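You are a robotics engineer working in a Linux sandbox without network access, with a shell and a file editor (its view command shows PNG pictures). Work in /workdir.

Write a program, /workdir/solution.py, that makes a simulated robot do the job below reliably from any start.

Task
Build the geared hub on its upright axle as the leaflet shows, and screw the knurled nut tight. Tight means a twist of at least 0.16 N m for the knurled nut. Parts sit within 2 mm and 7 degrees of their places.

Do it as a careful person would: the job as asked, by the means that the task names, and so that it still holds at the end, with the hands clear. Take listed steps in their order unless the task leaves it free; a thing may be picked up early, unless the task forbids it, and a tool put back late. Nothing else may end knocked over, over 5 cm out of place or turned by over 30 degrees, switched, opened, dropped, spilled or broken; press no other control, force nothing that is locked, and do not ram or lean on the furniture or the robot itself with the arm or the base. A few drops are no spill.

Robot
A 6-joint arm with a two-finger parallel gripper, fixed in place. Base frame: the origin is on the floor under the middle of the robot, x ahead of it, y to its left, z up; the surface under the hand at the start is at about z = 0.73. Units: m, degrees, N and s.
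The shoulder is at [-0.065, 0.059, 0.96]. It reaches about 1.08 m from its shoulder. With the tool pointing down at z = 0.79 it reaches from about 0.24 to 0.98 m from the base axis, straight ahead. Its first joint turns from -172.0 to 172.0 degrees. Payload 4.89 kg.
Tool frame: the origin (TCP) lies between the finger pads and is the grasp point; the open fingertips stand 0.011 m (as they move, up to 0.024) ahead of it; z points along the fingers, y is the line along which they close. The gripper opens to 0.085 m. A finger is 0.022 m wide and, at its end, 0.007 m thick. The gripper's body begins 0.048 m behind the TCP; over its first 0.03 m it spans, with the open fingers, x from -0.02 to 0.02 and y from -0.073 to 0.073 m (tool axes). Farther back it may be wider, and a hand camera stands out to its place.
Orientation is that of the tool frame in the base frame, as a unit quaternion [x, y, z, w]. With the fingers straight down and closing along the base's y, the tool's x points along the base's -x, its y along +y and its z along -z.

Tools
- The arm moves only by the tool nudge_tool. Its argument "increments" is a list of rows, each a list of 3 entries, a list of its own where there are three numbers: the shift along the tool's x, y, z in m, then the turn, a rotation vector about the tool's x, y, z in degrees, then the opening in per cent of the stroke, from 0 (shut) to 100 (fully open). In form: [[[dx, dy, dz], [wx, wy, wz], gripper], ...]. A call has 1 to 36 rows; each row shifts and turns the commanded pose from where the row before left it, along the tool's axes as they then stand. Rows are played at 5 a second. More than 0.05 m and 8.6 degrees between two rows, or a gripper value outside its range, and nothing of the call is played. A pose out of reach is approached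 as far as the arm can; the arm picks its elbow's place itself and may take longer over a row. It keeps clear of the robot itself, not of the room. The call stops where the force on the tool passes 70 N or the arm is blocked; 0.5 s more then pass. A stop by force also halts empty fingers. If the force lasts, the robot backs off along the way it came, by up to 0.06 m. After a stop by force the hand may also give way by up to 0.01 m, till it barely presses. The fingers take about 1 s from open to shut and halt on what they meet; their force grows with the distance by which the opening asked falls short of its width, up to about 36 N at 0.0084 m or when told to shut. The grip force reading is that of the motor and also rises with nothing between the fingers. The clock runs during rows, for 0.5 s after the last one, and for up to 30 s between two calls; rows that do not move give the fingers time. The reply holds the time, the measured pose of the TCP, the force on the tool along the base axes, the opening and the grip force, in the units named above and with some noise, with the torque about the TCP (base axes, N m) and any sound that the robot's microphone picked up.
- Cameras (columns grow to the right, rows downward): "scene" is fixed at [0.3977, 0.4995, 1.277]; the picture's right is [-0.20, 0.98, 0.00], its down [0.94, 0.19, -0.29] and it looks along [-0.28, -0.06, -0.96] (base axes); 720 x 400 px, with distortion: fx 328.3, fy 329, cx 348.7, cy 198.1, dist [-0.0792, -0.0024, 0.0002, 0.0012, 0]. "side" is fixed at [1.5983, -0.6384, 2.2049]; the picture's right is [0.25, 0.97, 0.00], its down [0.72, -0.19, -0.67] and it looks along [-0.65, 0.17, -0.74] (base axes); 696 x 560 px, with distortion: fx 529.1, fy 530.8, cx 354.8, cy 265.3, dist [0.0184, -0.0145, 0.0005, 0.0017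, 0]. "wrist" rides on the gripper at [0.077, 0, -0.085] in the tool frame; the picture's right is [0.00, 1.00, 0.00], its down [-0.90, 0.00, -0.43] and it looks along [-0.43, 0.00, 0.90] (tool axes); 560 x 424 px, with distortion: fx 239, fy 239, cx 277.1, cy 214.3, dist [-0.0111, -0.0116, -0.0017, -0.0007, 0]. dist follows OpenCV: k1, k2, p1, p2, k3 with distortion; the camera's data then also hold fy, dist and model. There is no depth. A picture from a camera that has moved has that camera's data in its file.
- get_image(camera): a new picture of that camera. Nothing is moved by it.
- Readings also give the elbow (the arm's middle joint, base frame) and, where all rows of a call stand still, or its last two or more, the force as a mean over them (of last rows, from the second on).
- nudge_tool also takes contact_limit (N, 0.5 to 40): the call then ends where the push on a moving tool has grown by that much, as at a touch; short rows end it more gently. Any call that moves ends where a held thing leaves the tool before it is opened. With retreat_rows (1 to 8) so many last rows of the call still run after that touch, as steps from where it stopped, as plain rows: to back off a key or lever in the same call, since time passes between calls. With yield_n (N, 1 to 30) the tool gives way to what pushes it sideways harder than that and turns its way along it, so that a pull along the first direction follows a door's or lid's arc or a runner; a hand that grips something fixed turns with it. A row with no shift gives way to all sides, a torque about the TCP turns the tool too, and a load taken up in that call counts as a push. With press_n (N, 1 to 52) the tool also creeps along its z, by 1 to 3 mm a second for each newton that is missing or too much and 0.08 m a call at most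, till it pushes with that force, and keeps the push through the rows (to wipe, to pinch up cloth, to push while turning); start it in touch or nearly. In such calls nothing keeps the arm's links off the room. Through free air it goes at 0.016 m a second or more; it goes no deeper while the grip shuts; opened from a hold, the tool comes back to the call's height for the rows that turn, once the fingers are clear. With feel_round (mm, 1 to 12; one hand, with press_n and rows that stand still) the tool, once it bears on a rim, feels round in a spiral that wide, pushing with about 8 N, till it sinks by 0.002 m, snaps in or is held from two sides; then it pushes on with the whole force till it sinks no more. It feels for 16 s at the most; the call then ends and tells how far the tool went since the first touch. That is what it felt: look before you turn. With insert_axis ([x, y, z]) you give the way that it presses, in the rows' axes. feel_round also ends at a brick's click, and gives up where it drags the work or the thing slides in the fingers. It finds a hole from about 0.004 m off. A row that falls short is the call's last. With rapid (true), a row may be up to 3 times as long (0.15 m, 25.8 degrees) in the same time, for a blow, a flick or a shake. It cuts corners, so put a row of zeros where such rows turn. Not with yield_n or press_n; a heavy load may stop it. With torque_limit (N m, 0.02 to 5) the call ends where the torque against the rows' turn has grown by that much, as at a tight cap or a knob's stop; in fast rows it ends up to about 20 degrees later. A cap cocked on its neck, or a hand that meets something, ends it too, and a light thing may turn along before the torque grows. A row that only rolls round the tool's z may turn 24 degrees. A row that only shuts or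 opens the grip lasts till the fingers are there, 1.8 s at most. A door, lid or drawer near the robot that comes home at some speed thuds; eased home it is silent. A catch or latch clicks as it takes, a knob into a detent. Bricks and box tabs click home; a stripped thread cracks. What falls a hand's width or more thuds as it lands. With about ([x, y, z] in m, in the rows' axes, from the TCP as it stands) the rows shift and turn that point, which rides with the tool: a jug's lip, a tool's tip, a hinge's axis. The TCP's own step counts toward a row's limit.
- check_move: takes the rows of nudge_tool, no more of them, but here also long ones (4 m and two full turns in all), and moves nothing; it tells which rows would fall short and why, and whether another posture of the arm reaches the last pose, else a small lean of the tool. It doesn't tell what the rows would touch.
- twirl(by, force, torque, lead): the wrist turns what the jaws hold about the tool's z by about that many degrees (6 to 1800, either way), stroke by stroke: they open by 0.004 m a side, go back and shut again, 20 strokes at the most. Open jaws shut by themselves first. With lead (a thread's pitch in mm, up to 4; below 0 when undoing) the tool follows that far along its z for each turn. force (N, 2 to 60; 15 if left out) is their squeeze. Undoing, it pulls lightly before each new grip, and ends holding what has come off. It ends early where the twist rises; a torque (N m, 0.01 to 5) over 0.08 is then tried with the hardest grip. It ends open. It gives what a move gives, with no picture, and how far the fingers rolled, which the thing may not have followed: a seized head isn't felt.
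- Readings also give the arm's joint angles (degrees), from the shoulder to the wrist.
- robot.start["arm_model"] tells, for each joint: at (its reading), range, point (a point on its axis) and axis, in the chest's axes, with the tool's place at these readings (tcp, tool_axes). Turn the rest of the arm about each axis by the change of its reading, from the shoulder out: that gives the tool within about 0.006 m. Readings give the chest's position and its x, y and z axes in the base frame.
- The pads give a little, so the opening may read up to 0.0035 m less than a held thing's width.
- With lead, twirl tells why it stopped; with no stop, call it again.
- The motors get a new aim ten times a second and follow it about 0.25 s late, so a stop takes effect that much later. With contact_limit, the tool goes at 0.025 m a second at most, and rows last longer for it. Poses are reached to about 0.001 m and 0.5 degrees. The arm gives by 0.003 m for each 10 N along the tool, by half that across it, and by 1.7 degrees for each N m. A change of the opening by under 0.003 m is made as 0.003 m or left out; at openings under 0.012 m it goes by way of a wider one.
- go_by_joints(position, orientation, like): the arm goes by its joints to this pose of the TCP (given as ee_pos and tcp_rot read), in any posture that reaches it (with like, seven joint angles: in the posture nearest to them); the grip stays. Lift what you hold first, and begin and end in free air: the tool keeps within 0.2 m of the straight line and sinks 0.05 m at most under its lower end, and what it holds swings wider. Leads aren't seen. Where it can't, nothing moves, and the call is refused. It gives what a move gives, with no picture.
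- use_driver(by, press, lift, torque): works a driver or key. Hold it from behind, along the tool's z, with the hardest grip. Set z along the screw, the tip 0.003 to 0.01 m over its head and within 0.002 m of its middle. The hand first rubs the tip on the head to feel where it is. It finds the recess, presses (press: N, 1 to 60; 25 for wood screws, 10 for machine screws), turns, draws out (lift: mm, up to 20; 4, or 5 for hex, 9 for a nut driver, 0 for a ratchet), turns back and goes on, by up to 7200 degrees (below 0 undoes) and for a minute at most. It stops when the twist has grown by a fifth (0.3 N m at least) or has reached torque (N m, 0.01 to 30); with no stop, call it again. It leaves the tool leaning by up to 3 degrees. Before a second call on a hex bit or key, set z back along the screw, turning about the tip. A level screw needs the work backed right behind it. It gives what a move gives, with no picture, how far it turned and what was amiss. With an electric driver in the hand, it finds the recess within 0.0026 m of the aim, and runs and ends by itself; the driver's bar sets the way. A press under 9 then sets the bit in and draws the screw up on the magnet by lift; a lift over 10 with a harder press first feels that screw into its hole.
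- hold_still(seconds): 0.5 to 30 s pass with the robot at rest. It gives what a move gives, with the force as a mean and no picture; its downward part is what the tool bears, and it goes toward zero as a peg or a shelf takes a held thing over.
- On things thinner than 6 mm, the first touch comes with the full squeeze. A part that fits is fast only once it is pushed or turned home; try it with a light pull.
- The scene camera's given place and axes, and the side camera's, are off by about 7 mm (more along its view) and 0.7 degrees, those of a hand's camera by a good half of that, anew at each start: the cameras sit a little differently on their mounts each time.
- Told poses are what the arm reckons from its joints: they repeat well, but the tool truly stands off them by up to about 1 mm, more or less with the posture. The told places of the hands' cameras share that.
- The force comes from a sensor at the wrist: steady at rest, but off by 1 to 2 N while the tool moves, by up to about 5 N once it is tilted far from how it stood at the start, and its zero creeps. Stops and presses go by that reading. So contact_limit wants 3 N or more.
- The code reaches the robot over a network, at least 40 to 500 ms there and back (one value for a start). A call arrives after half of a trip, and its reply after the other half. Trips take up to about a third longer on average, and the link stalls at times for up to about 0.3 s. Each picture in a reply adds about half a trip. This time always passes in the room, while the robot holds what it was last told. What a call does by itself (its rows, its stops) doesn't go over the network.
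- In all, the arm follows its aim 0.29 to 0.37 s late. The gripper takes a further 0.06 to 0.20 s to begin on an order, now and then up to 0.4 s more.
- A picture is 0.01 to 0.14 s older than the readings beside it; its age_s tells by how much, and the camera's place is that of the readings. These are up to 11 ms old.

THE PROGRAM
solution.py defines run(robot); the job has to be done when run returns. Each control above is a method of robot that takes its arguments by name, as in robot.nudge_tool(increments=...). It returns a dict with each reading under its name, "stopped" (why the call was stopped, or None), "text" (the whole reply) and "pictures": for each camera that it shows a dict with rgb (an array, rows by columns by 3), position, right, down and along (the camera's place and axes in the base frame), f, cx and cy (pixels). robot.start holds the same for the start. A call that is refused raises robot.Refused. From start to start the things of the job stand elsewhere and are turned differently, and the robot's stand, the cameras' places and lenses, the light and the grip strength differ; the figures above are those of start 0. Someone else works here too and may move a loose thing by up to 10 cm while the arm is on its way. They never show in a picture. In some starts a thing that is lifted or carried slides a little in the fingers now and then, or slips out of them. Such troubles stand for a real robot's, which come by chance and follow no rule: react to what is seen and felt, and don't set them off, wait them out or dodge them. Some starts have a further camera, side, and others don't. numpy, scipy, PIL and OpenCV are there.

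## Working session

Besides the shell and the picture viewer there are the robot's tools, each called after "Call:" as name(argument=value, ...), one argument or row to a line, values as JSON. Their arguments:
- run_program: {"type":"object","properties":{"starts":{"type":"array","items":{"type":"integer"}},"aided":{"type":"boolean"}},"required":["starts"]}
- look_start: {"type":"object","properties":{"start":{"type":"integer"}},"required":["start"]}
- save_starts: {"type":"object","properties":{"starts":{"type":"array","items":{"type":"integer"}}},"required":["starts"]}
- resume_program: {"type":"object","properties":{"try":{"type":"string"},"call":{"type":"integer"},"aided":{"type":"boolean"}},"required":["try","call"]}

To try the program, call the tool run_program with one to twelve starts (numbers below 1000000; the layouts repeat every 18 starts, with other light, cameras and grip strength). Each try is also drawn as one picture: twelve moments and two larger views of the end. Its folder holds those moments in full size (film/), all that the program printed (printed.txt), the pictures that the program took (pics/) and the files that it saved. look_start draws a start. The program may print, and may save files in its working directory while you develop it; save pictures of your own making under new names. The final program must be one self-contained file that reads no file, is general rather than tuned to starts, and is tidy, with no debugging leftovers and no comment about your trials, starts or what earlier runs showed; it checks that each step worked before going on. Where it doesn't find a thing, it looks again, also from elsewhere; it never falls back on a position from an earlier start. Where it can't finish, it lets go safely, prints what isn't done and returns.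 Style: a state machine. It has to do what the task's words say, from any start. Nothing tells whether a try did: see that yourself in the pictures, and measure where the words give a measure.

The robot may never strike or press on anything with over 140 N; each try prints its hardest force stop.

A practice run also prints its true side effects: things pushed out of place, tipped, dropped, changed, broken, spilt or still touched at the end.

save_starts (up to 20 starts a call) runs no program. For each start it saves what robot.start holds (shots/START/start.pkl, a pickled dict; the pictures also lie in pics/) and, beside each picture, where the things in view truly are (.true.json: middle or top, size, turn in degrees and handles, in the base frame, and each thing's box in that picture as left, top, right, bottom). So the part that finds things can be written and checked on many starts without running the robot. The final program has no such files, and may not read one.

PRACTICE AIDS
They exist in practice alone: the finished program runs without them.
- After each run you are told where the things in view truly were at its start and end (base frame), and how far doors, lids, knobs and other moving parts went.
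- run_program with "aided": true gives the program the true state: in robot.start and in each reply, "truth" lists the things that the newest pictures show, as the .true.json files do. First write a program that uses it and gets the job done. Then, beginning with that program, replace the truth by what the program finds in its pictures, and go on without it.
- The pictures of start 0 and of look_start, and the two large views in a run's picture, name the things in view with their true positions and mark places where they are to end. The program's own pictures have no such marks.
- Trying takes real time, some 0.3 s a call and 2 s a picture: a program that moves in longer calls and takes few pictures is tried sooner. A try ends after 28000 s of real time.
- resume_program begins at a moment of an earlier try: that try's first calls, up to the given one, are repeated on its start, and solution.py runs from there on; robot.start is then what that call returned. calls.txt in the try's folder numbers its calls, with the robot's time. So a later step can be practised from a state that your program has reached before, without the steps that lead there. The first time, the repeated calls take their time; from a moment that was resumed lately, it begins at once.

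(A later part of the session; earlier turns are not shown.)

```bash
cd /workdir && cat src/e_search.py dev.py mkres.py lg.sh build.sh
```

```text
# ---------------------------------------------------------------------------- finding parts

# warmth and blush against the board's wood, with their spreads
COLOURS = {"steel": (-0.47, 0.07, 0.17, 0.07), "brass": (0.48, -0.17, 0.3, 0.08),
           "blue": (-1.15, 0.15, 0.3, 0.1), "red": (0.1, 0.32, 0.35, 0.1)}
STAND_TOP = 8.0
WORK_AREA = vec(-445, -215), vec(500, 165)
SIGHT, CLOSE = 340.0, 205.0


@dataclass(eq=False)
class Part:
    kind: Kind
    pose: Pose
    score: float = 0.0


def grid(low, high, step):
    xs, ys = (np.arange(a, b + 1e-6, step) for a, b in zip(low[:2], high[:2]))
    return np.stack(np.meshgrid(xs, ys, [0.0]), -1).reshape(-1, 3)


def colour_map(view, name):
    """How well each pixel near an edge matches one of the parts' colours."""
    if name not in view.matches:
        pixels = view.project(grid(BOARD_MIDDLE - BOARD_HALF, BOARD_MIDDLE + BOARD_HALF, 12))
        board = view.sample(view.colour, pixels)[view.shows(pixels)]
        wood = np.median(np.r_[board[board[:, 1] > 0.3], [[5, 0.56, -0.08]] * 9], 0)
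        off = (view.colour[..., 1:] - wood[1:] - COLOURS[name][:2]) / COLOURS[name][2:]
        match = 1 / (1 + (off ** 2).sum(-1) ** 2 / 4)
        if name == "brass":
            match = np.maximum(match, 0.7 * np.clip(8 * (view.colour[..., 0] - wood[0] - 0.1), 0, 1))
        busy = cv2.dilate(cv2.blur(view.tensor[..., 2], (3, 3)), np.ones((17, 17))) > 0.03 ** 2
        view.matches[name] = (match * busy).astype("f4")
    return view.matches[name]


def mean_over(views, poses, measure):
    """Mean over all views of measure(poses, view), which gives values and their weights."""
    total, count = np.zeros((2, len(poses.p)))
    lying = poses.lean > 75
    for view in views:
        sight = view.camera.p - poses.p
        facing = lying | ((unit(sight) * poses.axis).sum(1) > 0.45)
        near = np.flatnonzero(facing & (length(sight) < SIGHT))
        near = near[view.shows(view.project(poses.p[near]))]
        for first in range(0, len(near), 2000):
            batch = near[first:first + 2000]
            value, weight = measure(poses[batch], view)
            total[batch] += value * weight
            count[batch] += weight
    return total / np.maximum(count + 0.03, 0.35)


def colour_evidence(kind, poses, views):
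    face = kind.circle(*kind.face, 6)
    core = np.linspace(-0.3, 0.3, 6)[:, None] * kind.height * UP

    def measure(some, view):
        lying = (some.lean > 75)[:, None, None]
        pixels = view.project(some.placed(np.where(lying, core, face) if lying.any() else face))
        seen = view.shows(pixels)
        match = view.sample(colour_map(view, kind.colour), pixels) * seen
        return match.sum(1) / (seen.sum(1) + 1e-6), seen.mean(1)

    return mean_over(views, poses, measure)


def gear_signs(poses, view):
    """How clearly a standing gear shows its dark bore, or a lying one the stripes of its teeth."""
    bore, face = (view.sample(view.colour, view.project(poses.placed(GEAR.circle(radius, 0, 6))))[..., 0]
                  for radius in (1.4, 4.2))
    dark = np.clip((face.min(1) - bore.max(1)) / 0.6, 0, 1)
    across = unit(np.cross(poses.axis, view.camera.p - poses.p))
    facing = Pose(poses.p, np.stack([np.cross(across, poses.axis), across, poses.axis], -1))
    teeth = facing.placed(vec(*[8 * heading(a) + z * UP for a in range(-45, 46, 10) for z in (-3.5, 0, 3.5)]))
    stripes = view.agreement(*view.edge(teeth, poses.axis[:, None] + 0 * teeth)).mean(1)
    return np.where(poses.lean > 75, stripes, dark)


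def edge_evidence(kind, poses, views, marked=False, stride=1):
    """Share of the model's edges that show; those that run all one way count for less."""
    def measure(some, view):
        pixels, normals, visible = kind.edges(some, view, marked, stride)
        seen = visible & view.shows(pixels)
        along = seen * view.agreement(pixels, normals)
        one_way = abs((along * (normals @ [1, 1j]) ** 2).sum(1)) * (some.lean < 75)
        share = (along.sum(1) - 0.5 * one_way) / (seen.sum(1) + 1e-6)
        if kind is GEAR:
            close = length(view.camera.p - some.p) < CLOSE
            share[close] = (share[close] + gear_signs(some[close], view)) / 2
        return share, seen.mean(1)

    return mean_over(views, poses, measure)


def shape_evidence(kind, poses, views, marked=False, stride=1):
    """Edge evidence; for a bare pin, less that for the same lines running on beyond its ends."""
    shown = edge_evidence(kind, poses, views, marked, stride)
    if kind is PIN and (poses.lean > 75).all():
        beyond = [edge_evidence(kind, Pose(poses.p + way * kind.height * poses.axis, poses.R), views) for way in (-1, 1)]
        shown -= np.maximum(np.maximum(*beyond) - 0.1, 0)
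    return shown


def evidence(kind, poses, views, marked=False):
    """From 0 to 1: how well the views bear out this kind of part at each pose."""
    return shape_evidence(kind, poses, views, marked) * np.sqrt(colour_evidence(kind, poses, views))


def resting_poses(kind, low, high, step):
    """The ways it can rest in an area: flat, on a stand, against a step, or on its side."""
    places = grid(low, high, step)
    places[:, 2] = ground(places)
    upright = np.broadcast_to(np.eye(3), (len(places), 3, 3))
    poses = [Pose(places + (lift + kind.height / 2) * UP, upright)
             for lift in ([0, STAND_TOP] if kind.on_stand else [0])]
    if kind.name == PIN.name:
        return poses if kind is PIN_IN_HOLDER else []
    centres, axes = [], []
    for middle, half, floor, rise in ((BOARD_MIDDLE, BOARD_HALF, BENCH, -BENCH), (0, BASE_HALF, 0, BASE_TOP)):
        for out in heading(np.arange(0, 360, 90)):
            along = np.cross(UP, out)
            span = abs(along[:2]) @ half
            edge = np.r_[middle + out[:2] * half, floor] + np.arange(-span, span, step)[:, None] * along
            for lean in range(14, 70, 6):
                R, (cos, sin, _) = rotation(lean * along), heading(lean)
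                foot = min(rise * cos / sin, 2 * kind.radius * cos) * out
                centres.append(edge + foot + R @ (kind.height / 2 * UP - kind.radius * out))
                axes.append(np.broadcast_to(R, (len(edge), 3, 3)))
    leaning = Pose(np.concatenate(centres), np.concatenate(axes))
    poses.append(leaning[((leaning.p[:, :2] > low[:2]) & (leaning.p[:, :2] < high[:2])).all(1)])
    return poses


def lying_poses(kind, views, low, high, step):
    places = grid(low, high, step)
    places[:, 2] = ground(places) + kind.width / 2

    def measure(some, view):
        pixels = view.project(some.p[:, None])
        return view.sample(colour_map(view, kind.colour), pixels)[:, 0], 1.0

    places = places[mean_over(views, Pose(places, np.broadcast_to(np.eye(3), (len(places), 3, 3))), measure) > 0.5]
    axes = rotation(90 * heading(np.arange(0, 360, 12)))
    return Pose(np.repeat(places, len(axes), 0), np.tile(axes, (len(places), 1, 1)))


def climb(kind, pose, views, spread, axes=np.eye(3)):
    """The pose nearby with the best evidence; spread holds shifts and turns along axes."""
    dice = np.random.default_rng(0)
    for scale in (1.0, 0.6, 0.35, 0.2):
        steps = dice.normal(size=(120, 6)) * spread * scale
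        steps[0] = 0
        poses = Pose(pose.p + steps[:, :3] @ axes.T, rotation(steps[:, 3:] @ axes.T) @ pose.R)
        scores = evidence(kind, poses, views)
        pose = poses[scores.argmax()]
    return Part(kind, pose, scores.max())


def freedom(pose):
    """The shifts and turns that its way of resting leaves open."""
    if pose.lean < 1:
        return vec(1, 1, 0, 0, 0, 0)
    return vec(1, 1, 0, 0, 0, 4) if pose.lean > 89 else vec(1, 1, 0.5, 2, 2, 0)


def candidates(kind, views, area, step, number, taken=()):
    """The likeliest places of a kind in an area, best first, leaving out those already taken."""
    sets = resting_poses(kind, *area, step)
    if kind.rolls:
        sets.append(lying_poses(kind, views, *area, step))
    found = []
    for poses in sets:
        for other in taken:
            poses = poses[length((poses.p - other.pose.p)[:, :2]) > other.kind.radius]
        colours = colour_evidence(kind, poses, views)
        poses, colours = poses[colours > 0.4], colours[colours > 0.4]
        scores = shape_evidence(kind, poses, views, stride=1 + kind.plain // 40) * np.sqrt(colours)
        for _ in range(number):
            if len(scores) and scores.max() > 0.25:
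                pose = poses[scores.argmax()]
                scores[length(poses.p - pose.p) < kind.radius + 5] = 0
                part = climb(kind, pose, views, freedom(pose))
                part.score -= 0.06 * (pose.lean > 1)
                found.append(part)
    return apart(sorted(found, key=lambda part: -part.score))


def overlap(a, b):
    return length((a.pose.p - b.pose.p)[:2]) < max(a.kind.radius, b.kind.radius, 5) + 4


def apart(parts):
    """The parts that don't overlap an earlier one."""
    kept = []
    for part in parts:
        if not any(overlap(part, other) for other in kept):
            kept.append(part)
    return kept


def with_spin(kind, pose, views):
    """The pose turned about its axis, so that x points at one of its holes, arms or teeth."""
    if not kind.fold:
        return pose
    radius, plain, depth, sign = kind.pattern
    count = max(96, 6 * kind.fold)
    wave, total = np.exp(2j * np.pi * kind.fold * np.arange(count) / count), 0
    for view in views:
        rings = [view.project(pose.placed(kind.circle(r, depth, count))) for r in (radius, plain)]
        seen = view.shows(rings[0]) & view.shows(rings[1])
        if seen.any():
            odd = np.sqrt(length(view.sample(view.colour, rings[0]) - view.sample(view.colour, rings[1])))
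            total += sign * ((odd - odd[seen].mean()) * wave)[seen].sum()
    return Pose(pose.p, pose.R @ rotation(np.degrees(np.angle(total)) / kind.fold * UP))


def refine(kind, pose, views, spread, axes=np.eye(3)):
    """The pose fitted to the edges, and the share of them that match.

    Spread holds how far it may be off: three shifts along axes, its lean and its spin.
    """
    def moved(x):
        return Pose(pose.p + axes @ x[:3], pose.R @ rotation(x[3:]))

    spread = np.add(spread, 1e-3)[[0, 1, 2, 3, 3, 4]]
    x, match = fit_edges(views, lambda x, view: kind.edges(moved(x), view, True), spread, (2.5, 2.0, 1.5, 1.0))
    return moved(x), match


def fitted(part, views):
    """The part with its spin found and its pose fitted to close views."""
    kind, pose = part.kind, with_spin(part.kind, part.pose, views)
    if pose.lean > 89:
        return Part(kind, refine(kind, pose, views, (1, 1, 0.3, 4, 3))[0], part.score)
    free, _ = refine(kind, pose, views, (2, 2, 2, 12, 3))
    if pose.lean < 1 and free.lean < 16:
        pose, _ = refine(kind, pose, views, (1, 1, 0.2, 0.2, 3))
    else:
        pose, _ = refine(kind, with_spin(kind, free, views), views, (1, 1, 1, 6, 3))
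    return Part(kind, pose, part.score)


def search_over(kind, seat, views):
    """The likeliest pose of a part that is on its seat or stuck somewhere above it."""
    lifts = np.arange(-1, 1 if kind.count > 1 else kind.entry - kind.seat + 4, 0.5)
    kind = ON_AXLE.get(kind, kind)
    poses = Pose(seat.p + lifts[:, None] * UP, np.broadcast_to(np.eye(3), (len(lifts), 3, 3)))
    part = climb(kind, poses[evidence(kind, poses, views).argmax()], views, vec(0.5, 0.5, 0.5, 2, 2, 0))
    pose, _ = refine(kind, with_spin(kind, part.pose, views), views, (0.3, 0.3, 1, 3, 3))
    return Part(kind, pose, part.score)


def carrier_spin(carrier, looks, views):
    """The direction of the cage, from what stands in each of its four places."""
    spins = bearing(carrier.R[:, 0]) + np.arange(-15, 15.1, 0.25)
    upright, total = np.broadcast_to(np.eye(3), (len(spins), 3, 3)), 0
    for slot, look in enumerate(looks):
        places = PLANET_ORBIT * heading(spins + 90 * (slot - 1)) + [*carrier.p[:2], look.seat + look.height / 2]
        total += edge_evidence(look, Pose(places, upright), views)
    weights = np.maximum(total - 0.75 * total.max(), 1e-9)
    return weights @ spins / weights.sum()


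def slide_in_hand(kind, held, view):
    """How far a held part seems to have slid along the pads, and the evidence for that."""
    slides = np.arange(-7, 7.1, 0.25)
    poses = Pose(held.p + slides[:, None] * X, np.broadcast_to(held.R, (len(slides), 3, 3)))
    scores = evidence(kind, view.tool @ poses, [view])
    best = (scores * (1 - 0.03 * abs(slides))).argmax()
    return slides[best], scores[best]


# ============================================================================ DEV ONLY
import pickle, time, traceback
np.set_printoptions(precision=2, suppress=True, linewidth=220)
LOG = open('log.txt', 'w')
DEV = dict(n=0, truth={}, job=None, views=0, state='')
def log(*a):
    print(*a, file=LOG); LOG.flush()
def r2(x): return np.round(np.asarray(x, float), 2).tolist()
def spin_of(pose): return round(float(bearing(pose.R[:, 0])), 1)
def show(part): return '%s %s lean %.1f spin %.1f score %.2f' % (part.kind.name, r2(part.pose.p), part.pose.lean, spin_of(part.pose), part.score)
def truth_near(name, p):
    job = DEV['job']; T = [t for t in DEV.get('now') or [] if t['name'] == name]
    if not T: return ''
    inv = job.arm.site.inverse()
    t = min(T, key=lambda t: length(inv.placed(1e3 * vec(*t['centre'])[None])[0] - p))
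    return 'TRUE %s tilt %s yaw %.0f' % (np.round(inv.placed(1e3 * vec(*t['centre'])[None])[0], 1).tolist(), t['tilt'], t['yaw'] - bearing(job.arm.site.R[:, 0]))
class Spy:
    def __init__(s, robot): s.r = robot; s.start = robot.start; s.Refused = robot.Refused
    def __getattr__(s, name):
        def call(**kw):
            r = getattr(s.r, name)(**kw); DEV['n'] += 1
            if name == 'get_image':
                DEV['now'] = r.get('truth'); DEV['pic'] = r['pictures']['wrist']; return r
            arm = DEV['job'].arm; arm.reading = r; t = arm.tool
            extra = [l for l in r['text'].split('\n') if not any(l.startswith(k) for k in ('clock', 'ee_pos', 'tcp_rot', 'force', 'mean force', 'moment', 'gripper_', 'joint', 'elbow', 'chest'))]
            extra = ' '.join(extra).replace("the force on the tool changed by as much as was asked; the commanded pose now lies on the row's line, as far along as the tool got", 'TOUCH')
            log('      #%d t%.0f %s%s' % (DEV['n'], r['clock'], 'r%d' % len(kw['increments']) if 'increments' in kw else name, ''.join(' %s=%s' % (k[:5], v) for k, v in kw.items() if k not in ('increments', 'insert_axis'))), r2(t.p), np.round(yaw_and_tilt(t.R), 1).tolist(), 'w%.1f' % arm.opening, 'F', np.round(arm.site.R.T @ r['force'], 1).tolist(), 'Mz', r['moment'][2], extra)
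            return r
        return call
_look = Arm.look
def look(self):
    v = _look(self); job = DEV['job']; DEV['views'] += 1; v.n = DEV['views']
    pic = dict(DEV['pic']); pic['rgb'] = cv2.imencode('.png', np.asarray(pic['rgb'])[..., ::-1])[1]
    pickle.dump(dict(pic=pic, tool=(v.tool.p, v.tool.R), mount=(v.mount.p, v.mount.R), site=(self.site.p, self.site.R), opening=v.opening, truth=DEV.get('now'), state=DEV['state'], step=len(job.built), held=None if job.held is None else (job.held.p, job.held.R), call=DEV['n']), open('v%03d.pkl' % v.n, 'wb'))
    log('      view', v.n)
    return v
Arm.look = look
_advance = Job.advance
def advance(self, state):
    DEV['job'] = self; DEV['state'] = state.name; t0 = time.process_time()
    log('%s step %d %s call %d' % (state.name, len(self.built), self.kind.name if len(self.built) < len(STEPS) else '', DEV['n']))
    pickle.dump({k: v for k, v in flat(self).items()}, open('s%04d_%s.pkl' % (DEV['n'], state.name), 'wb'))
    try: nxt = _advance(self, state)
    except Exception:
        log(traceback.format_exc()); print(traceback.format_exc()); return State.DONE
    if state is State.CALIBRATE: log('  site', r2(self.arm.site.p), spin_of(self.arm.site), 'mount', r2(self.arm.mount.p - CAMERA.p))
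    if state in (State.SURVEY, State.SEARCH_NEARBY):
        for p in self.loose:
            if state is State.SURVEY or p.kind.name == self.kind.name: log('  loose', show(p))
    if state is State.LOCATE and nxt is State.GRASP: log('  located', show(self.part), truth_near(self.kind.name, self.part.pose.p))
    if self.held is not None and state is State.GRASP: log('  held', r2(self.held.p), 'level tilt %.1f' % level_tilt(self.kind, self.held))
    log('  cpu %.1f' % (time.process_time() - t0))
    return nxt
Job.advance = advance
KINDS = dict(zip('RED CAGE PIN GEAR PLATE RING CLUTCH SHELL BLUE COVER SLEEVE NUT PIH'.split(), LEAFLET + [PIN_IN_HOLDER]))
def pack(x):
    if isinstance(x, Part): return ('Part', [k for k, v in KINDS.items() if v is x.kind][0], pack(x.pose), x.score)
    if isinstance(x, Pose): return ('Pose', x.p, x.R)
    if isinstance(x, list): return [pack(y) for y in x]
    return x
def unpack(x):
    if isinstance(x, tuple) and len(x) and isinstance(x[0], str):
        return Part(KINDS[x[1]], unpack(x[2]), x[3]) if x[0] == 'Part' else Pose(x[1], x[2])
    if isinstance(x, list): return [unpack(y) for y in x]
    return x
def flat(job):
    d = {k: pack(v) for k, v in vars(job).items() if k not in ('arm', 'refused', 'close_views', 'visits', 'part')}
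    d['part'] = job.loose.index(job.part) if job.part in job.loose else None
    d['arm'] = {k: pack(getattr(job.arm, k)) for k in ('site', 'mount', 'stroke', 'held_width', 'biases')}
    return d
_climb = climb
def climb(kind, pose, views, spread, axes=np.eye(3)):
    part = _climb(kind, pose, views, spread, axes)
    if len(views) == 1: log('  climb', r2((part.pose.p - pose.p) @ views[0].tool.R), 'score %.2f' % part.score, truth_near(kind.name, pose.p))
    return part
_refine = refine
_slide = slide_in_hand
def slide_in_hand(kind, held, view):
    r = _slide(kind, held, view); log('  slide', r2(r), 'at', np.round((view.tool @ held).p, 1).tolist(), truth_near(kind.name, (view.tool @ held).p)); return r
_spin = carrier_spin
def carrier_spin(carrier, looks, views):
    r = _spin(carrier, looks, views); log('  carrier %.1f' % r, truth_near(CAGE.name, vec(0, 0, 40))); return r
_search_over = search_over
def search_over(kind, seat, views):
    part = _search_over(kind, seat, views)
    log('  over', show(part), 'off', r2(part.pose.p - seat.p), truth_near(kind.name, seat.p))
    return part
_calibrate = calibrate
def calibrate(views):
    r = _calibrate(views); log('  calib', r2(r[0].p), r2(r[1].p), '%.2f' % r[2]); return r
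RESUME = None
def run(robot):
    spy = Spy(robot)
    if RESUME:
        spy.start = dict(robot.start); spy.start.update(robot.hold_still(seconds=0.5)); spy.start['pictures'] = robot.get_image(camera='wrist')['pictures']
        spy.start.setdefault('arm_model', dict(point=[[-0.065, 0.059, 0.0]]))
    job, state = Job(spy), State.FIND_FIXTURE
    if RESUME:
        d, state = RESUME[0], State[RESUME[1]]; DEV['n'] = RESUME[2]
        for k, v in d.pop('arm').items(): setattr(job.arm, k, unpack(v))
        for k, v in d.items(): setattr(job, k, unpack(v))
        job.part = None if job.part is None else job.loose[job.part]
    while state is not State.DONE:
        state = job.advance(state)
# mkres.py run call STATE [exp.py]: dev build that resumes a saved job state
import sys, os, pickle, base64
run, call, state = sys.argv[1], int(sys.argv[2]), sys.argv[3]
os.system('sh build.sh dev')
s = open('solution.py').read()
raw = open(f'runs/{run}/s{call:04d}_{state}.pkl', 'rb').read()
s = s.replace('RESUME = None', f"import base64\nRESUME = (pickle.loads(base64.b64decode({base64.b64encode(raw)!r})), {state!r}, {call})")
for f in sys.argv[4:]: s += '\n' + open(f).read()
open('solution.py', 'w').write(s)
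# lg.sh run [from-regex] [n]: condensed log
grep -vE '^      view|  cpu [0-4]\.|^  loose' runs/$1/log.txt | awk '!/^      #/ || /stopped|press|twirl|feel|short/' | sed 's/planet //; s/conta=5.0 //; s/stopped in row/row/; s/^      //' | awk -v pat="${2:-.}" '$0~pat{f=1} f' | head -${3:-60} | cut -c1-${4:-190}
cat src/*.py > hub.py
if [ "$1" = dev ]; then cat hub.py dev.py > solution.py; fi
if [ "$1" = final ]; then cp hub.py solution.py; fi
```

```bash
cd /workdir && sh build.sh dev && python -c "import solution"
```

```text
(no output)
```

Call:
run_program(
  starts=[7,13,0,2],
  aided=true,
)

```text
start 7: the program ran to its end; ended at 953 s after 543 calls; force stops 0; side effects: none; picture: runs/028_start7/film.png
truly, at the start (base frame, m): red bearing middle [0.125, 0.545, 0.753], turned 0.0 degrees; planet cage middle [0.032, 0.581, 0.749], turned 136.0 degrees; planet gear middle [0.342, 0.503, 0.747], turned -17.0 degrees; planet gear middle [0.371, 0.774, 0.747], turned 17.0 degrees; planet gear middle [0.396, 0.731, 0.747], turned 127.0 degrees; planet gear middle [0.583, 0.554, 0.747], turned -68.0 degrees; cage plate middle [0.125, 0.635, 0.753], turned 0.0 degrees; gear ring middle [0.27, 0.511, 0.754], turned -151.0 degrees; cross clutch middle [0.125, 0.73, 0.753], turned 0.0 degrees; hub shell middle [-0.084, 0.645, 0.769], turned 146.0 degrees; blue bearing middle [0.432, 0.622, 0.746], turned -87.0 degrees; dust cover middle [0.455, 0.69, 0.753], turned 0.0 degrees; axle sleeve middle [0.61, 0.712, 0.746], turned -69.0 degrees; knurled nut middle [0.459, 0.495, 0.747], turned -6.0 degrees; hub axle middle [0.255, 0.66, 0.799], turned 0.0 degrees; hub gear parts board middle [0.255, 0.64, 0.741], turned 0.0 degrees
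truly, at the end (base frame, m): red bearing middle [0.255, 0.66, 0.771], turned 0.0 degrees; planet cage middle [0.255, 0.66, 0.782], turned 180.0 degrees; planet pin middle [0.299, 0.625, 0.768], turned 70.0 degrees; planet gear middle [0.342, 0.503, 0.747], turned -17.0 degrees; planet pin middle [0.255, 0.644, 0.793], turned -1.0 degrees; planet gear middle [0.371, 0.774, 0.747], turned 17.0 degrees; planet gear middle [0.396, 0.731, 0.747], turned 127.0 degrees; planet pin middle [0.271, 0.66, 0.793], turned 90.0 degrees; planet gear middle [0.583, 0.554, 0.747], turned -68.0 degrees; cage plate middle [0.125, 0.635, 0.753], turned 0.0 degrees; gear ring middle [0.27, 0.511, 0.754], turned -151.0 degrees; cross clutch middle [0.125, 0.73, 0.753], turned 0.0 degrees; hub shell middle [-0.084, 0.645, 0.769], turned 146.0 degrees; blue bearing middle [0.432, 0.622, 0.746], turned -87.0 degrees; dust cover middle [0.455, 0.69, 0.753], turned 0.0 degrees; axle sleeve middle [0.61, 0.712, 0.746], turned -69.0 degrees
The red bearing is in place.
The planet cage is in place.
The planet pin slipped out of the fingers.
The planet pin is in place.
The planet pin slipped out of the fingers.
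The planet pin is in place.
The planet pin is in place.
Giving up: no progress in state SURVEY.
Not fitted: 1 x planet pin, 4 x planet gear, 1 x cage plate, 1 x gear ring, 1 x cross clutch, 1 x hub shell, 1 x blue bearing, 1 x dust cover, 1 x axle sleeve, 1 x knurled nut.
The nut is not tight.

start 13: the program ran to its end; ended at 1178 s after 759 calls; force stops 0; side effects: none; picture: runs/028_start13/film.png
truly, at the start (base frame, m): red bearing middle [0.332, 0.368, 0.753], turned -45.0 degrees; planet cage middle [0.392, 0.527, 0.749], turned -46.0 degrees; planet gear middle [0.636, 0.212, 0.747], turned 59.0 degrees; planet gear middle [0.733, 0.294, 0.747], turned -84.0 degrees; planet gear middle [0.636, 0.397, 0.747], turned -131.0 degrees; planet gear middle [0.753, 0.196, 0.747], turned 70.0 degrees; cage plate middle [0.396, 0.431, 0.753], turned -45.0 degrees; gear ring middle [0.36, 0.637, 0.754], turned -78.0 degrees; cross clutch middle [0.463, 0.499, 0.753], turned -45.0 degrees; hub shell middle [0.229, 0.605, 0.769], turned -105.0 degrees; blue bearing middle [0.572, 0.438, 0.746], turned -19.0 degrees; dust cover middle [0.668, 0.237, 0.753], turned -45.0 degrees; axle sleeve middle [0.808, 0.187, 0.746], turned -5.0 degrees; knurled nut middle [0.787, 0.264, 0.747], turned 25.0 degrees; hub axle middle [0.506, 0.357, 0.799], turned -45.0 degrees; hub gear parts board middle [0.491, 0.343, 0.741], turned -45.0 degrees
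truly, at the end (base frame, m): red bearing middle [0.506, 0.357, 0.771], turned -45.0 degrees; planet cage middle [0.506, 0.357, 0.782], turned -44.0 degrees; cage plate middle [0.506, 0.357, 0.802], turned -45.0 degrees; gear ring middle [0.505, 0.357, 0.791], turned -76.0 degrees; cross clutch middle [0.506, 0.357, 0.809], turned -45.0 degrees; hub shell middle [0.505, 0.357, 0.799], turned -97.0 degrees; blue bearing middle [0.505, 0.357, 0.826], turned -6.0 degrees; dust cover middle [0.505, 0.357, 0.832], turned -49.0 degrees; axle sleeve middle [0.505, 0.357, 0.84], turned -36.0 degrees; knurled nut middle [0.505, 0.357, 0.849], turned 45.0 degrees; hub axle middle [0.505, 0.357, 0.799], turned -45.0 degrees; hub gear parts board middle [0.492, 0.343, 0.741], turned -45.0 degrees; hub gear leaflet middle [0.656, 0.579, 0.863], turned -44.0 degrees
The red bearing is in place.
The planet cage is in place.
The planet pin is in place.
The planet pin is in place.
The planet pin is in place.
The planet pin is in place.
The planet gear is in place.
The planet gear is in place.
The planet gear is in place.
The planet gear is in place.
The cage plate is in place.
The gear ring is in place.
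The cross clutch is in place.
The hub shell is in place.
The blue bearing is in place.
The dust cover is in place.
The axle sleeve is in place.
The knurled nut is in place.
The hub is built and its nut is tight.

start 0: the program ran to its end; ended at 1068 s after 687 calls; force stops 0; side effects: none; picture: runs/028_start0/film.png
truly, at the start (base frame, m): red bearing middle [0.075, 0.495, 0.753], turned 0.0 degrees; planet cage middle [-0.029, 0.43, 0.747], turned -112.0 degrees; planet gear middle [0.181, 0.487, 0.747], turned -161.0 degrees; planet gear middle [0.234, 0.454, 0.747], turned -157.0 degrees; planet gear middle [0.481, 0.426, 0.738], turned -26.0 degrees; planet gear middle [0.515, 0.722, 0.747], turned -18.0 degrees; cage plate middle [0.075, 0.585, 0.753], turned 0.0 degrees; gear ring middle [-0.063, 0.744, 0.754], turned 24.0 degrees; cross clutch middle [0.075, 0.68, 0.753], turned 0.0 degrees; hub shell middle [-0.139, 0.551, 0.769], turned -153.0 degrees; blue bearing middle [0.526, 0.465, 0.746], turned -57.0 degrees; dust cover middle [0.405, 0.64, 0.753], turned 0.0 degrees; axle sleeve middle [0.518, 0.506, 0.746], turned -89.0 degrees; knurled nut middle [0.398, 0.576, 0.747], turned 168.0 degrees; hub axle middle [0.205, 0.61, 0.799], turned 0.0 degrees; hub gear parts board middle [0.205, 0.59, 0.741], turned 0.0 degrees
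truly, at the end (base frame, m): red bearing middle [0.205, 0.61, 0.771], turned -1.0 degrees; planet cage middle [0.205, 0.61, 0.782], turned -91.0 degrees; planet gear middle [0.222, 0.61, 0.794], turned -78.0 degrees; planet gear middle [0.206, 0.626, 0.794], turned 34.0 degrees; planet gear middle [0.189, 0.61, 0.794], turned -125.0 degrees; planet gear middle [0.205, 0.594, 0.794], turned -12.0 degrees; cage plate middle [0.075, 0.585, 0.753], turned 0.0 degrees; gear ring middle [-0.063, 0.744, 0.754], turned 24.0 degrees; cross clutch middle [0.075, 0.68, 0.753], turned 0.0 degrees; hub shell middle [-0.139, 0.551, 0.769], turned -153.0 degrees; blue bearing middle [0.526, 0.465, 0.746], turned -57.0 degrees; dust cover middle [0.405, 0.64, 0.753], turned 0.0 degrees; axle sleeve middle [0.518, 0.506, 0.746], turned -89.0 degrees; knurled nut middle [0.398, 0.576, 0.747], turned 168.0 degrees; hub axle middle [0.205, 0.61, 0.799], turned 0.0 degrees; hub gear parts board middle [0.205, 0.59, 0.741], turned 0.0 degrees
The red bearing is in place.
The planet cage is in place.
The planet pin is in place.
The planet pin is in place.
The planet pin is in place.
The planet pin is in place.
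The planet gear is in place.
The planet gear is in place.
The planet gear is in place.
The planet gear is in place.
The cage plate slipped out of the fingers.
Giving up: no progress in state SURVEY.
Not fitted: 1 x cage plate, 1 x gear ring, 1 x cross clutch, 1 x hub shell, 1 x blue bearing, 1 x dust cover, 1 x axle sleeve, 1 x knurled nut.
The nut is not tight.

start 2: the program ran to its end; ended at 1258 s after 923 calls; force stops 0; side effects: none; picture: runs/028_start2/film.png
truly, at the start (base frame, m): red bearing middle [0.075, 0.595, 0.753], turned 0.0 degrees; planet cage middle [0.15, 0.588, 0.749], turned 126.0 degrees; planet gear middle [0.394, 0.637, 0.747], turned 50.0 degrees; planet gear middle [0.44, 0.616, 0.747], turned -14.0 degrees; planet gear middle [0.319, 0.733, 0.747], turned 99.0 degrees; planet gear middle [0.575, 0.612, 0.747], turned 129.0 degrees; cage plate middle [0.075, 0.685, 0.753], turned 0.0 degrees; gear ring middle [-0.009, 0.655, 0.754], turned -84.0 degrees; cross clutch middle [0.075, 0.78, 0.753], turned 0.0 degrees; hub shell middle [-0.071, 0.779, 0.769], turned -4.0 degrees; blue bearing middle [0.483, 0.557, 0.746], turned -90.0 degrees; dust cover middle [0.405, 0.74, 0.753], turned 0.0 degrees; axle sleeve middle [0.537, 0.667, 0.746], turned -58.0 degrees; knurled nut middle [0.531, 0.529, 0.742], turned 42.0 degrees; hub axle middle [0.205, 0.71, 0.799], turned 0.0 degrees
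truly, at the end (base frame, m): red bearing middle [0.205, 0.71, 0.771], turned 0.0 degrees; planet cage middle [0.205, 0.71, 0.782], turned 90.0 degrees; planet gear middle [0.221, 0.71, 0.794], turned 79.0 degrees; planet gear middle [0.189, 0.71, 0.794], turned 33.0 degrees; cage plate middle [0.205, 0.71, 0.802], turned -1.0 degrees; gear ring middle [0.205, 0.71, 0.791], turned -83.0 degrees; cross clutch middle [0.205, 0.71, 0.809], turned 0.0 degrees; hub shell middle [0.205, 0.71, 0.799], turned 0.0 degrees; blue bearing middle [0.205, 0.71, 0.826], turned -90.0 degrees; dust cover middle [0.205, 0.71, 0.833], turned 0.0 degrees; axle sleeve middle [0.205, 0.71, 0.84], turned -58.0 degrees; knurled nut middle [0.531, 0.528, 0.742], turned 43.0 degrees; hub axle middle [0.205, 0.71, 0.799], turned 0.0 degrees; hub gear parts board middle [0.205, 0.69, 0.741], turned 0.0 degrees; hub gear leaflet middle [0.159, 0.99, 0.863], turned 3.0 degrees
The red bearing is in place.
The planet cage is in place.
The planet pin is in place.
The planet pin is in place.
The planet pin is in place.
The planet pin is in place.
The planet gear is in place.
The planet gear is in place.
The planet gear is in place.
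The planet gear is in place.
The cage plate is in place.
The gear ring is in place.
The cross clutch is in place.
The hub shell is in place.
The blue bearing is in place.
The dust cover is in place.
The axle sleeve is in place.
Giving up: no progress in state SEARCH_NEARBY.
Not fitted: 1 x knurled nut.
The nut is not tight.
```

```bash
cd /workdir && sh lg.sh 028_start7 'LOCATE step 2 ' 110 210
```

```text
LOCATE step 2 pin call 166
  located pin [275.02, -124.58, 12.01] lean 0.0 spin 0.0 score 0.63 TRUE [276.1, -124.2, 12.1] tilt 0 yaw 0
GRASP step 2 pin call 172
  climb [-0.53, -0.32, 0.0] score 0.44 TRUE [276.1, -124.2, 12.1] tilt 0 yaw 0
#182 t289 r3 [274.84, -131.69, 64.22] [89.9, 0.0] w0.0 F [-0.3, -0.1, -0.8] Mz -0.01 row 3: the held thing left the tool; the commanded pose is now the measured one
  held [-6.82, 0.0, 27.31] level tilt 0.0
AFTER_DROP step 2 pin call 182
SEARCH_NEARBY step 2 pin call 184
LOCATE step 2 pin call 196
  located pin [175.14, -124.49, 11.93] lean 0.0 spin 0.0 score 0.65 TRUE [176.1, -124.4, 12.1] tilt 0 yaw 0
GRASP step 2 pin call 202
  climb [0.09, 0.36, -0.0] score 0.41 TRUE [176.1, -124.4, 12.1] tilt 0 yaw 0
  held [-7.26, 0.0, 26.68] level tilt 0.1
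CARRY step 2 pin call 212
  slide [0.0, 0.09] at [-0.7, -16.1, 136.5] TRUE [-0.1, -15.8, 137.1] tilt 0 yaw -1
INSERT step 2 pin call 215
#220 t345 r3 [-0.36, -22.93, 77.6] [88.9, -0.2] w4.9 F [-0.8, 0.6, 0.2] Mz 0.02 row 3: TOUCH
VERIFY step 2 pin call 221
  over pin [0.3, -16.29, 50.78] lean 4.1 spin 0.0 score 0.49 off [0.64, -0.39, -0.22] TRUE [0.9, -15.8, 51.1] tilt 0 yaw -1
  carrier 0.1 TRUE [0.9, 0.2, 40.1] tilt 0 yaw -180
LOCATE step 3 pin call 229
  located pin [125.17, -124.54, 11.87] lean 0.1 spin -0.0 score 0.55 TRUE [126.1, -124.5, 12.1] tilt 0 yaw 0
GRASP step 3 pin call 235
  climb [-0.03, 0.64, 0.0] score 0.48 TRUE [126.1, -124.5, 12.1] tilt 0 yaw 0
  held [-6.93, 0.0, 27.0] level tilt -0.2
CARRY step 3 pin call 245
#246 t386 r15 [27.12, -7.07, 164.1] [-184.5, -0.5] w0.0 F [-0.4, -0.4, -0.2] Mz 0.0 row 14: the held thing left the tool; the commanded pose is now the measured one
AFTER_DROP step 3 pin call 246
VERIFY step 3 pin call 248
  over pin [16.24, 0.06, 48.06] lean 2.3 spin -0.1 score 0.09 off [0.56, -0.02, -2.94] TRUE [0.9, -15.8, 51.1] tilt 0 yaw -1
SEARCH_NEARBY step 3 pin call 254
LOCATE step 3 pin call 266
  located pin [275.03, -124.32, 11.79] lean 0.0 spin -0.0 score 0.63 TRUE [276.1, -124.2, 12.1] tilt 0 yaw 0
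GRASP step 3 pin call 272
  climb [-0.54, 0.4, -0.0] score 0.41 TRUE [276.1, -124.2, 12.1] tilt 0 yaw 0
  held [-6.69, 0.0, 26.91] level tilt 0.0
CARRY step 3 pin call 282
  slide [-0.75, 0.17] at [16.1, 0.4, 137.7] TRUE [16.9, 0.3, 138.1] tilt 0 yaw 90
INSERT step 3 pin call 285
#290 t458 r3 [22.39, -0.28, 77.7] [-179.5, -0.2] w4.9 F [-0.3, 0.4, 0.3] Mz 0.01 row 3: TOUCH
VERIFY step 3 pin call 291
  over pin [15.66, 0.22, 49.84] lean 3.3 spin -0.0 score 0.45 off [-0.01, 0.13, -1.16] TRUE [16.9, 0.3, 51.1] tilt 0 yaw 90
  carrier -0.3 TRUE [0.9, 0.2, 40.1] tilt 0 yaw -180
LOCATE step 4 pin call 299
  located pin [224.98, -124.48, 11.85] lean 0.0 spin -0.0 score 0.56 TRUE [226.1, -124.3, 12.1] tilt 0 yaw 0
GRASP step 4 pin call 305
  climb [-0.08, 0.4, 0.0] score 0.42 TRUE [226.1, -124.3, 12.1] tilt 0 yaw 0
  held [-7.36, 0.0, 27.04] level tilt -0.1
CARRY step 4 pin call 315
  slide [-1.0, 0.16] at [-1.0, 15.5, 136.1] TRUE [-0.1, 15.2, 137.1] tilt 0 yaw -179
INSERT step 4 pin call 318
#323 t513 r3 [-0.25, 23.88, 77.7] [-89.0, -0.2] w4.9 F [-0.1, -0.5, 0.4] Mz 0.03 row 3: TOUCH
VERIFY step 4 pin call 324
  over pin [-0.57, 16.82, 51.52] lean 2.9 spin 0.1 score 0.56 off [-0.26, 0.72, 0.52] TRUE [0.9, 17.2, 51.1] tilt 0 yaw -179
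  carrier -0.5 TRUE [0.9, 0.2, 40.1] tilt 0 yaw 180
LOCATE step 5 pin call 332
  located pin [-24.08, -14.33, 15.5] lean 89.7 spin 59.3 score 0.41 TRUE [0.9, -15.8, 51.1] tilt 0 yaw -1
GRASP step 5 pin call 338
LOCATE step 5 pin call 338
SURVEY step 5 pin call 338
  cpu 38.6
LOCATE step 5 pin call 374
SEARCH_NEARBY step 5 pin call 380
  cpu 5.8
LOCATE step 5 pin call 392
  located pin [-2.23, -168.05, 2.32] lean 88.7 spin 58.0 score 0.42 TRUE [45.0, -34.7, 26.1] tilt 0 yaw 70
GRASP step 5 pin call 398
LOCATE step 5 pin call 398
SURVEY step 5 pin call 398
  cpu 40.0
LOCATE step 5 pin call 434
  located pin [-14.41, 23.83, 15.52] lean 88.9 spin -35.9 score 0.47 TRUE [0.9, 17.2, 51.1] tilt 0 yaw -179
GRASP step 5 pin call 440
LOCATE step 5 pin call 440
SURVEY step 5 pin call 440
  cpu 46.8
LOCATE step 5 pin call 476
  located pin [45.46, -174.55, -9.51] lean 88.6 spin -70.2 score 0.41 TRUE [45.0, -34.7, 26.1] tilt 0 yaw 70
GRASP step 5 pin call 482
LOCATE step 5 pin call 482
SURVEY step 5 pin call 482
  cpu 37.3
LOCATE step 5 pin call 518
SEARCH_NEARBY step 5 pin call 524
  cpu 6.0
LOCATE step 5 pin call 536
  located pin [-386.93, -175.85, -9.54] lean 89.3 spin 71.4 score 0.45 
GRASP step 5 pin call 542
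LOCATE step 5 pin call 542
SURVEY step 5 pin call 542
FINISH step 5 pin call 542
```

View /workdir/runs/028_start7/film.png

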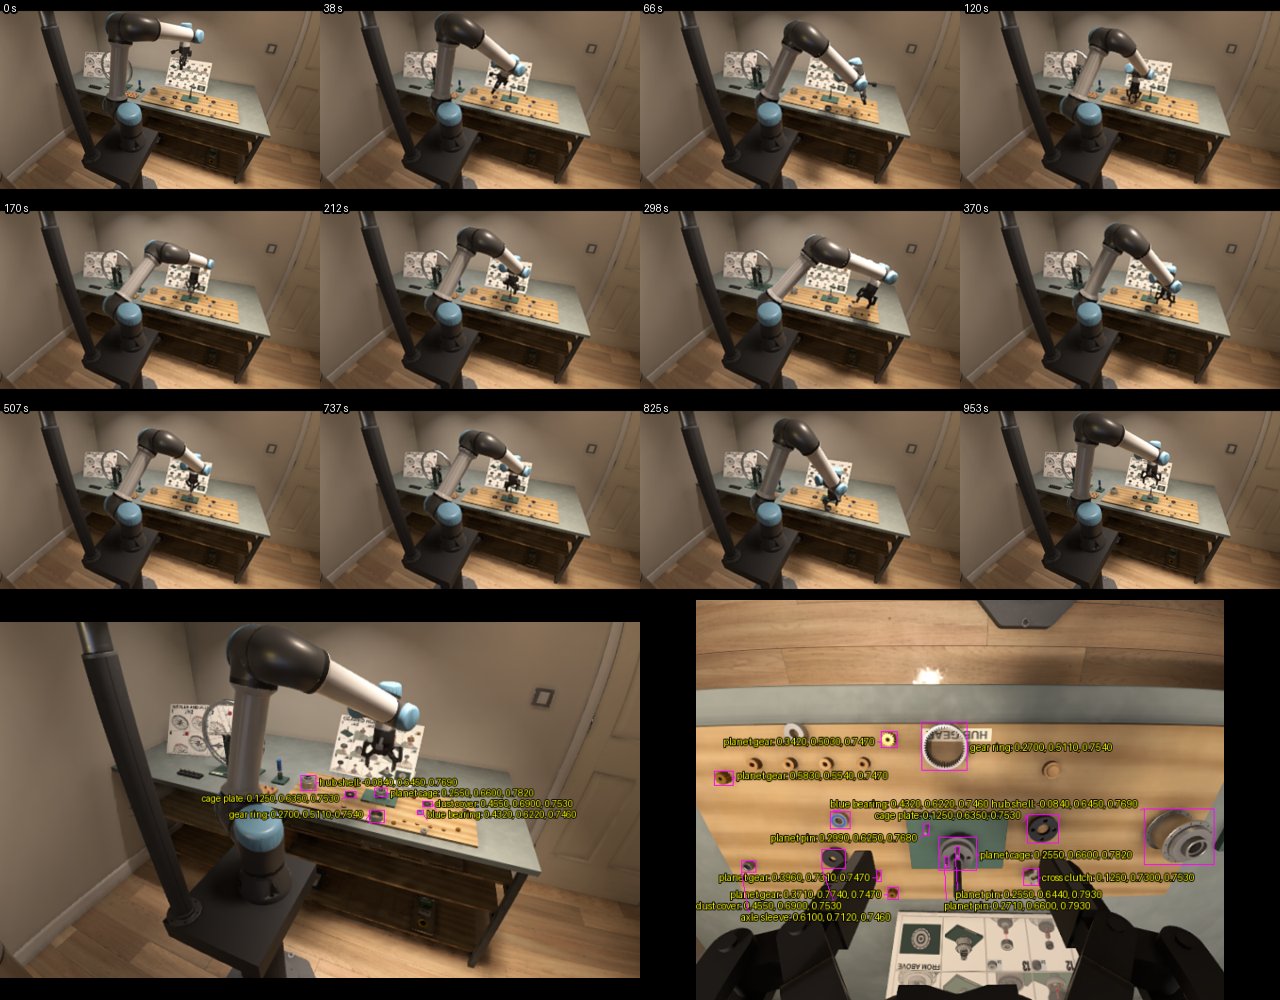

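```bash
cd /workdir && sh lg.sh 028_start0 'LOCATE step 10 ' 50 230; echo; sh lg.sh 028_start2 'LOCATE step 17 ' 30 200; grep -n "slip\|left the tool\|thud" runs/028_*/log.txt | cut -c1-260
```

```text
LOCATE step 10 cage plate call 482
  located cage plate [-129.89, -24.73, 11.09] lean 0.1 spin 0.1 score 0.86 TRUE [-131.1, -25.0, 10.9] tilt 0 yaw 0
GRASP step 10 cage plate call 488
  climb [0.16, 0.3, -0.0] score 0.83 TRUE [-131.1, -25.0, 10.9] tilt 0 yaw 0
#498 t751 r3 [-129.35, -25.15, 55.93] [-269.9, 0.1] w30.0 F [-0.1, -0.2, 0.3] Mz -0.02 row 3: the held thing left the tool; the commanded pose is now the measured one
  held [-0.5, 0.0, 19.84] level tilt 0.1
AFTER_DROP step 10 cage plate call 498
SEARCH_NEARBY step 10 cage plate call 500
LOCATE step 10 cage plate call 512
  located cage plate [-129.88, -24.92, 11.26] lean 0.0 spin -0.1 score 0.86 TRUE [-131.1, -25.0, 10.9] tilt 0 yaw 0
GRASP step 10 cage plate call 518
LOCATE step 10 cage plate call 518
SURVEY step 10 cage plate call 518
  cpu 19.0
LOCATE step 10 cage plate call 554
  located cage plate [-129.87, -24.89, 11.3] lean 0.1 spin 0.0 score 0.86 TRUE [-131.1, -25.0, 10.9] tilt 0 yaw 0
GRASP step 10 cage plate call 560
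LOCATE step 10 cage plate call 560
SURVEY step 10 cage plate call 560
  cpu 17.0
LOCATE step 10 cage plate call 596
  located cage plate [-129.92, -24.94, 11.37] lean 0.1 spin -0.2 score 0.87 TRUE [-131.1, -25.0, 10.9] tilt 0 yaw 0
GRASP step 10 cage plate call 602
LOCATE step 10 cage plate call 602
SURVEY step 10 cage plate call 602
  cpu 18.0
LOCATE step 10 cage plate call 638
  located cage plate [-130.05, -24.98, 11.48] lean 0.1 spin 0.2 score 0.87 TRUE [-131.1, -25.0, 10.9] tilt 0 yaw 0
GRASP step 10 cage plate call 644
LOCATE step 10 cage plate call 644
SURVEY step 10 cage plate call 644
  cpu 19.1
LOCATE step 10 cage plate call 680
  located cage plate [-129.78, -24.98, 11.37] lean 0.0 spin -0.2 score 0.86 TRUE [-131.1, -25.0, 10.9] tilt 0 yaw 0
GRASP step 10 cage plate call 686
LOCATE step 10 cage plate call 686
SURVEY step 10 cage plate call 686
FINISH step 10 cage plate call 686

LOCATE step 17 knurled nut call 700
SEARCH_NEARBY step 17 knurled nut call 706
LOCATE step 17 knurled nut call 718
SEARCH_NEARBY step 17 knurled nut call 724
LOCATE step 17 knurled nut call 736
SEARCH_NEARBY step 17 knurled nut call 742
LOCATE step 17 knurled nut call 754
SEARCH_NEARBY step 17 knurled nut call 760
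LOCATE step 17 knurled nut call 772
SEARCH_NEARBY step 17 knurled nut call 778
LOCATE step 17 knurled nut call 790
SEARCH_NEARBY step 17 knurled nut call 796
LOCATE step 17 knurled nut call 808
SEARCH_NEARBY step 17 knurled nut call 814
LOCATE step 17 knurled nut call 826
SEARCH_NEARBY step 17 knurled nut call 832
LOCATE step 17 knurled nut call 844
SEARCH_NEARBY step 17 knurled nut call 850
LOCATE step 17 knurled nut call 862
SEARCH_NEARBY step 17 knurled nut call 868
LOCATE step 17 knurled nut call 880
SEARCH_NEARBY step 17 knurled nut call 886
LOCATE step 17 knurled nut call 898
SEARCH_NEARBY step 17 knurled nut call 904
LOCATE step 17 knurled nut call 916
SEARCH_NEARBY step 17 knurled nut call 922
FINISH step 17 knurled nut call 922
runs/028_start0/log.txt:164:      #124 t191 r1 [0.11, 2.11, 69.92] [-270.0, -30.1] w20.8 F [0.8, -0.7, 0.4] Mz -0.05 stopped in row 1: the held thing left the tool; the commanded pose is now the measured one
runs/028_start0/log.txt:709:      #498 t751 r3 [-129.35, -25.15, 55.93] [-269.9, 0.1] w30.0 F [-0.1, -0.2, 0.3] Mz -0.02 stopped in row 3: the held thing left the tool; the commanded pose is now the measured one
runs/028_start13/log.txt:894:      #633 t863 r2 [-0.78, -1.71, 111.6] [89.7, -0.3] w12.8 F [-0.8, 0.2, 0.7] Mz 0.02 stopped in row 2: the held thing left the tool; the commanded pose is now the measured one
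runs/028_start2/log.txt:162:      #122 t177 r2 [-0.66, 2.67, 58.31] [-269.9, -30.0] w19.4 F [-0.1, -0.3, 1.5] Mz 0.01 stopped in row 2: the held thing left the tool; the commanded pose is now the measured one
runs/028_start7/log.txt:164:      #124 t198 r1 [-1.22, 2.29, 71.96] [-269.7, -29.7] w20.9 F [-2.2, -0.4, -0.2] Mz 0.13 stopped in row 1: the held thing left the tool; the commanded pose is now the measured one
runs/028_start7/log.txt:247:      #182 t289 r3 [274.84, -131.69, 64.22] [89.9, 0.0] w0.0 F [-0.3, -0.1, -0.8] Mz -0.01 stopped in row 3: the held thing left the tool; the commanded pose is now the measured one
runs/028_start7/log.txt:345:      #246 t386 r15 [27.12, -7.07, 164.1] [-184.5, -0.5] w0.0 F [-0.4, -0.4, -0.2] Mz 0.0 stopped in row 14: the held thing left the tool; the commanded pose is now the measured one
```

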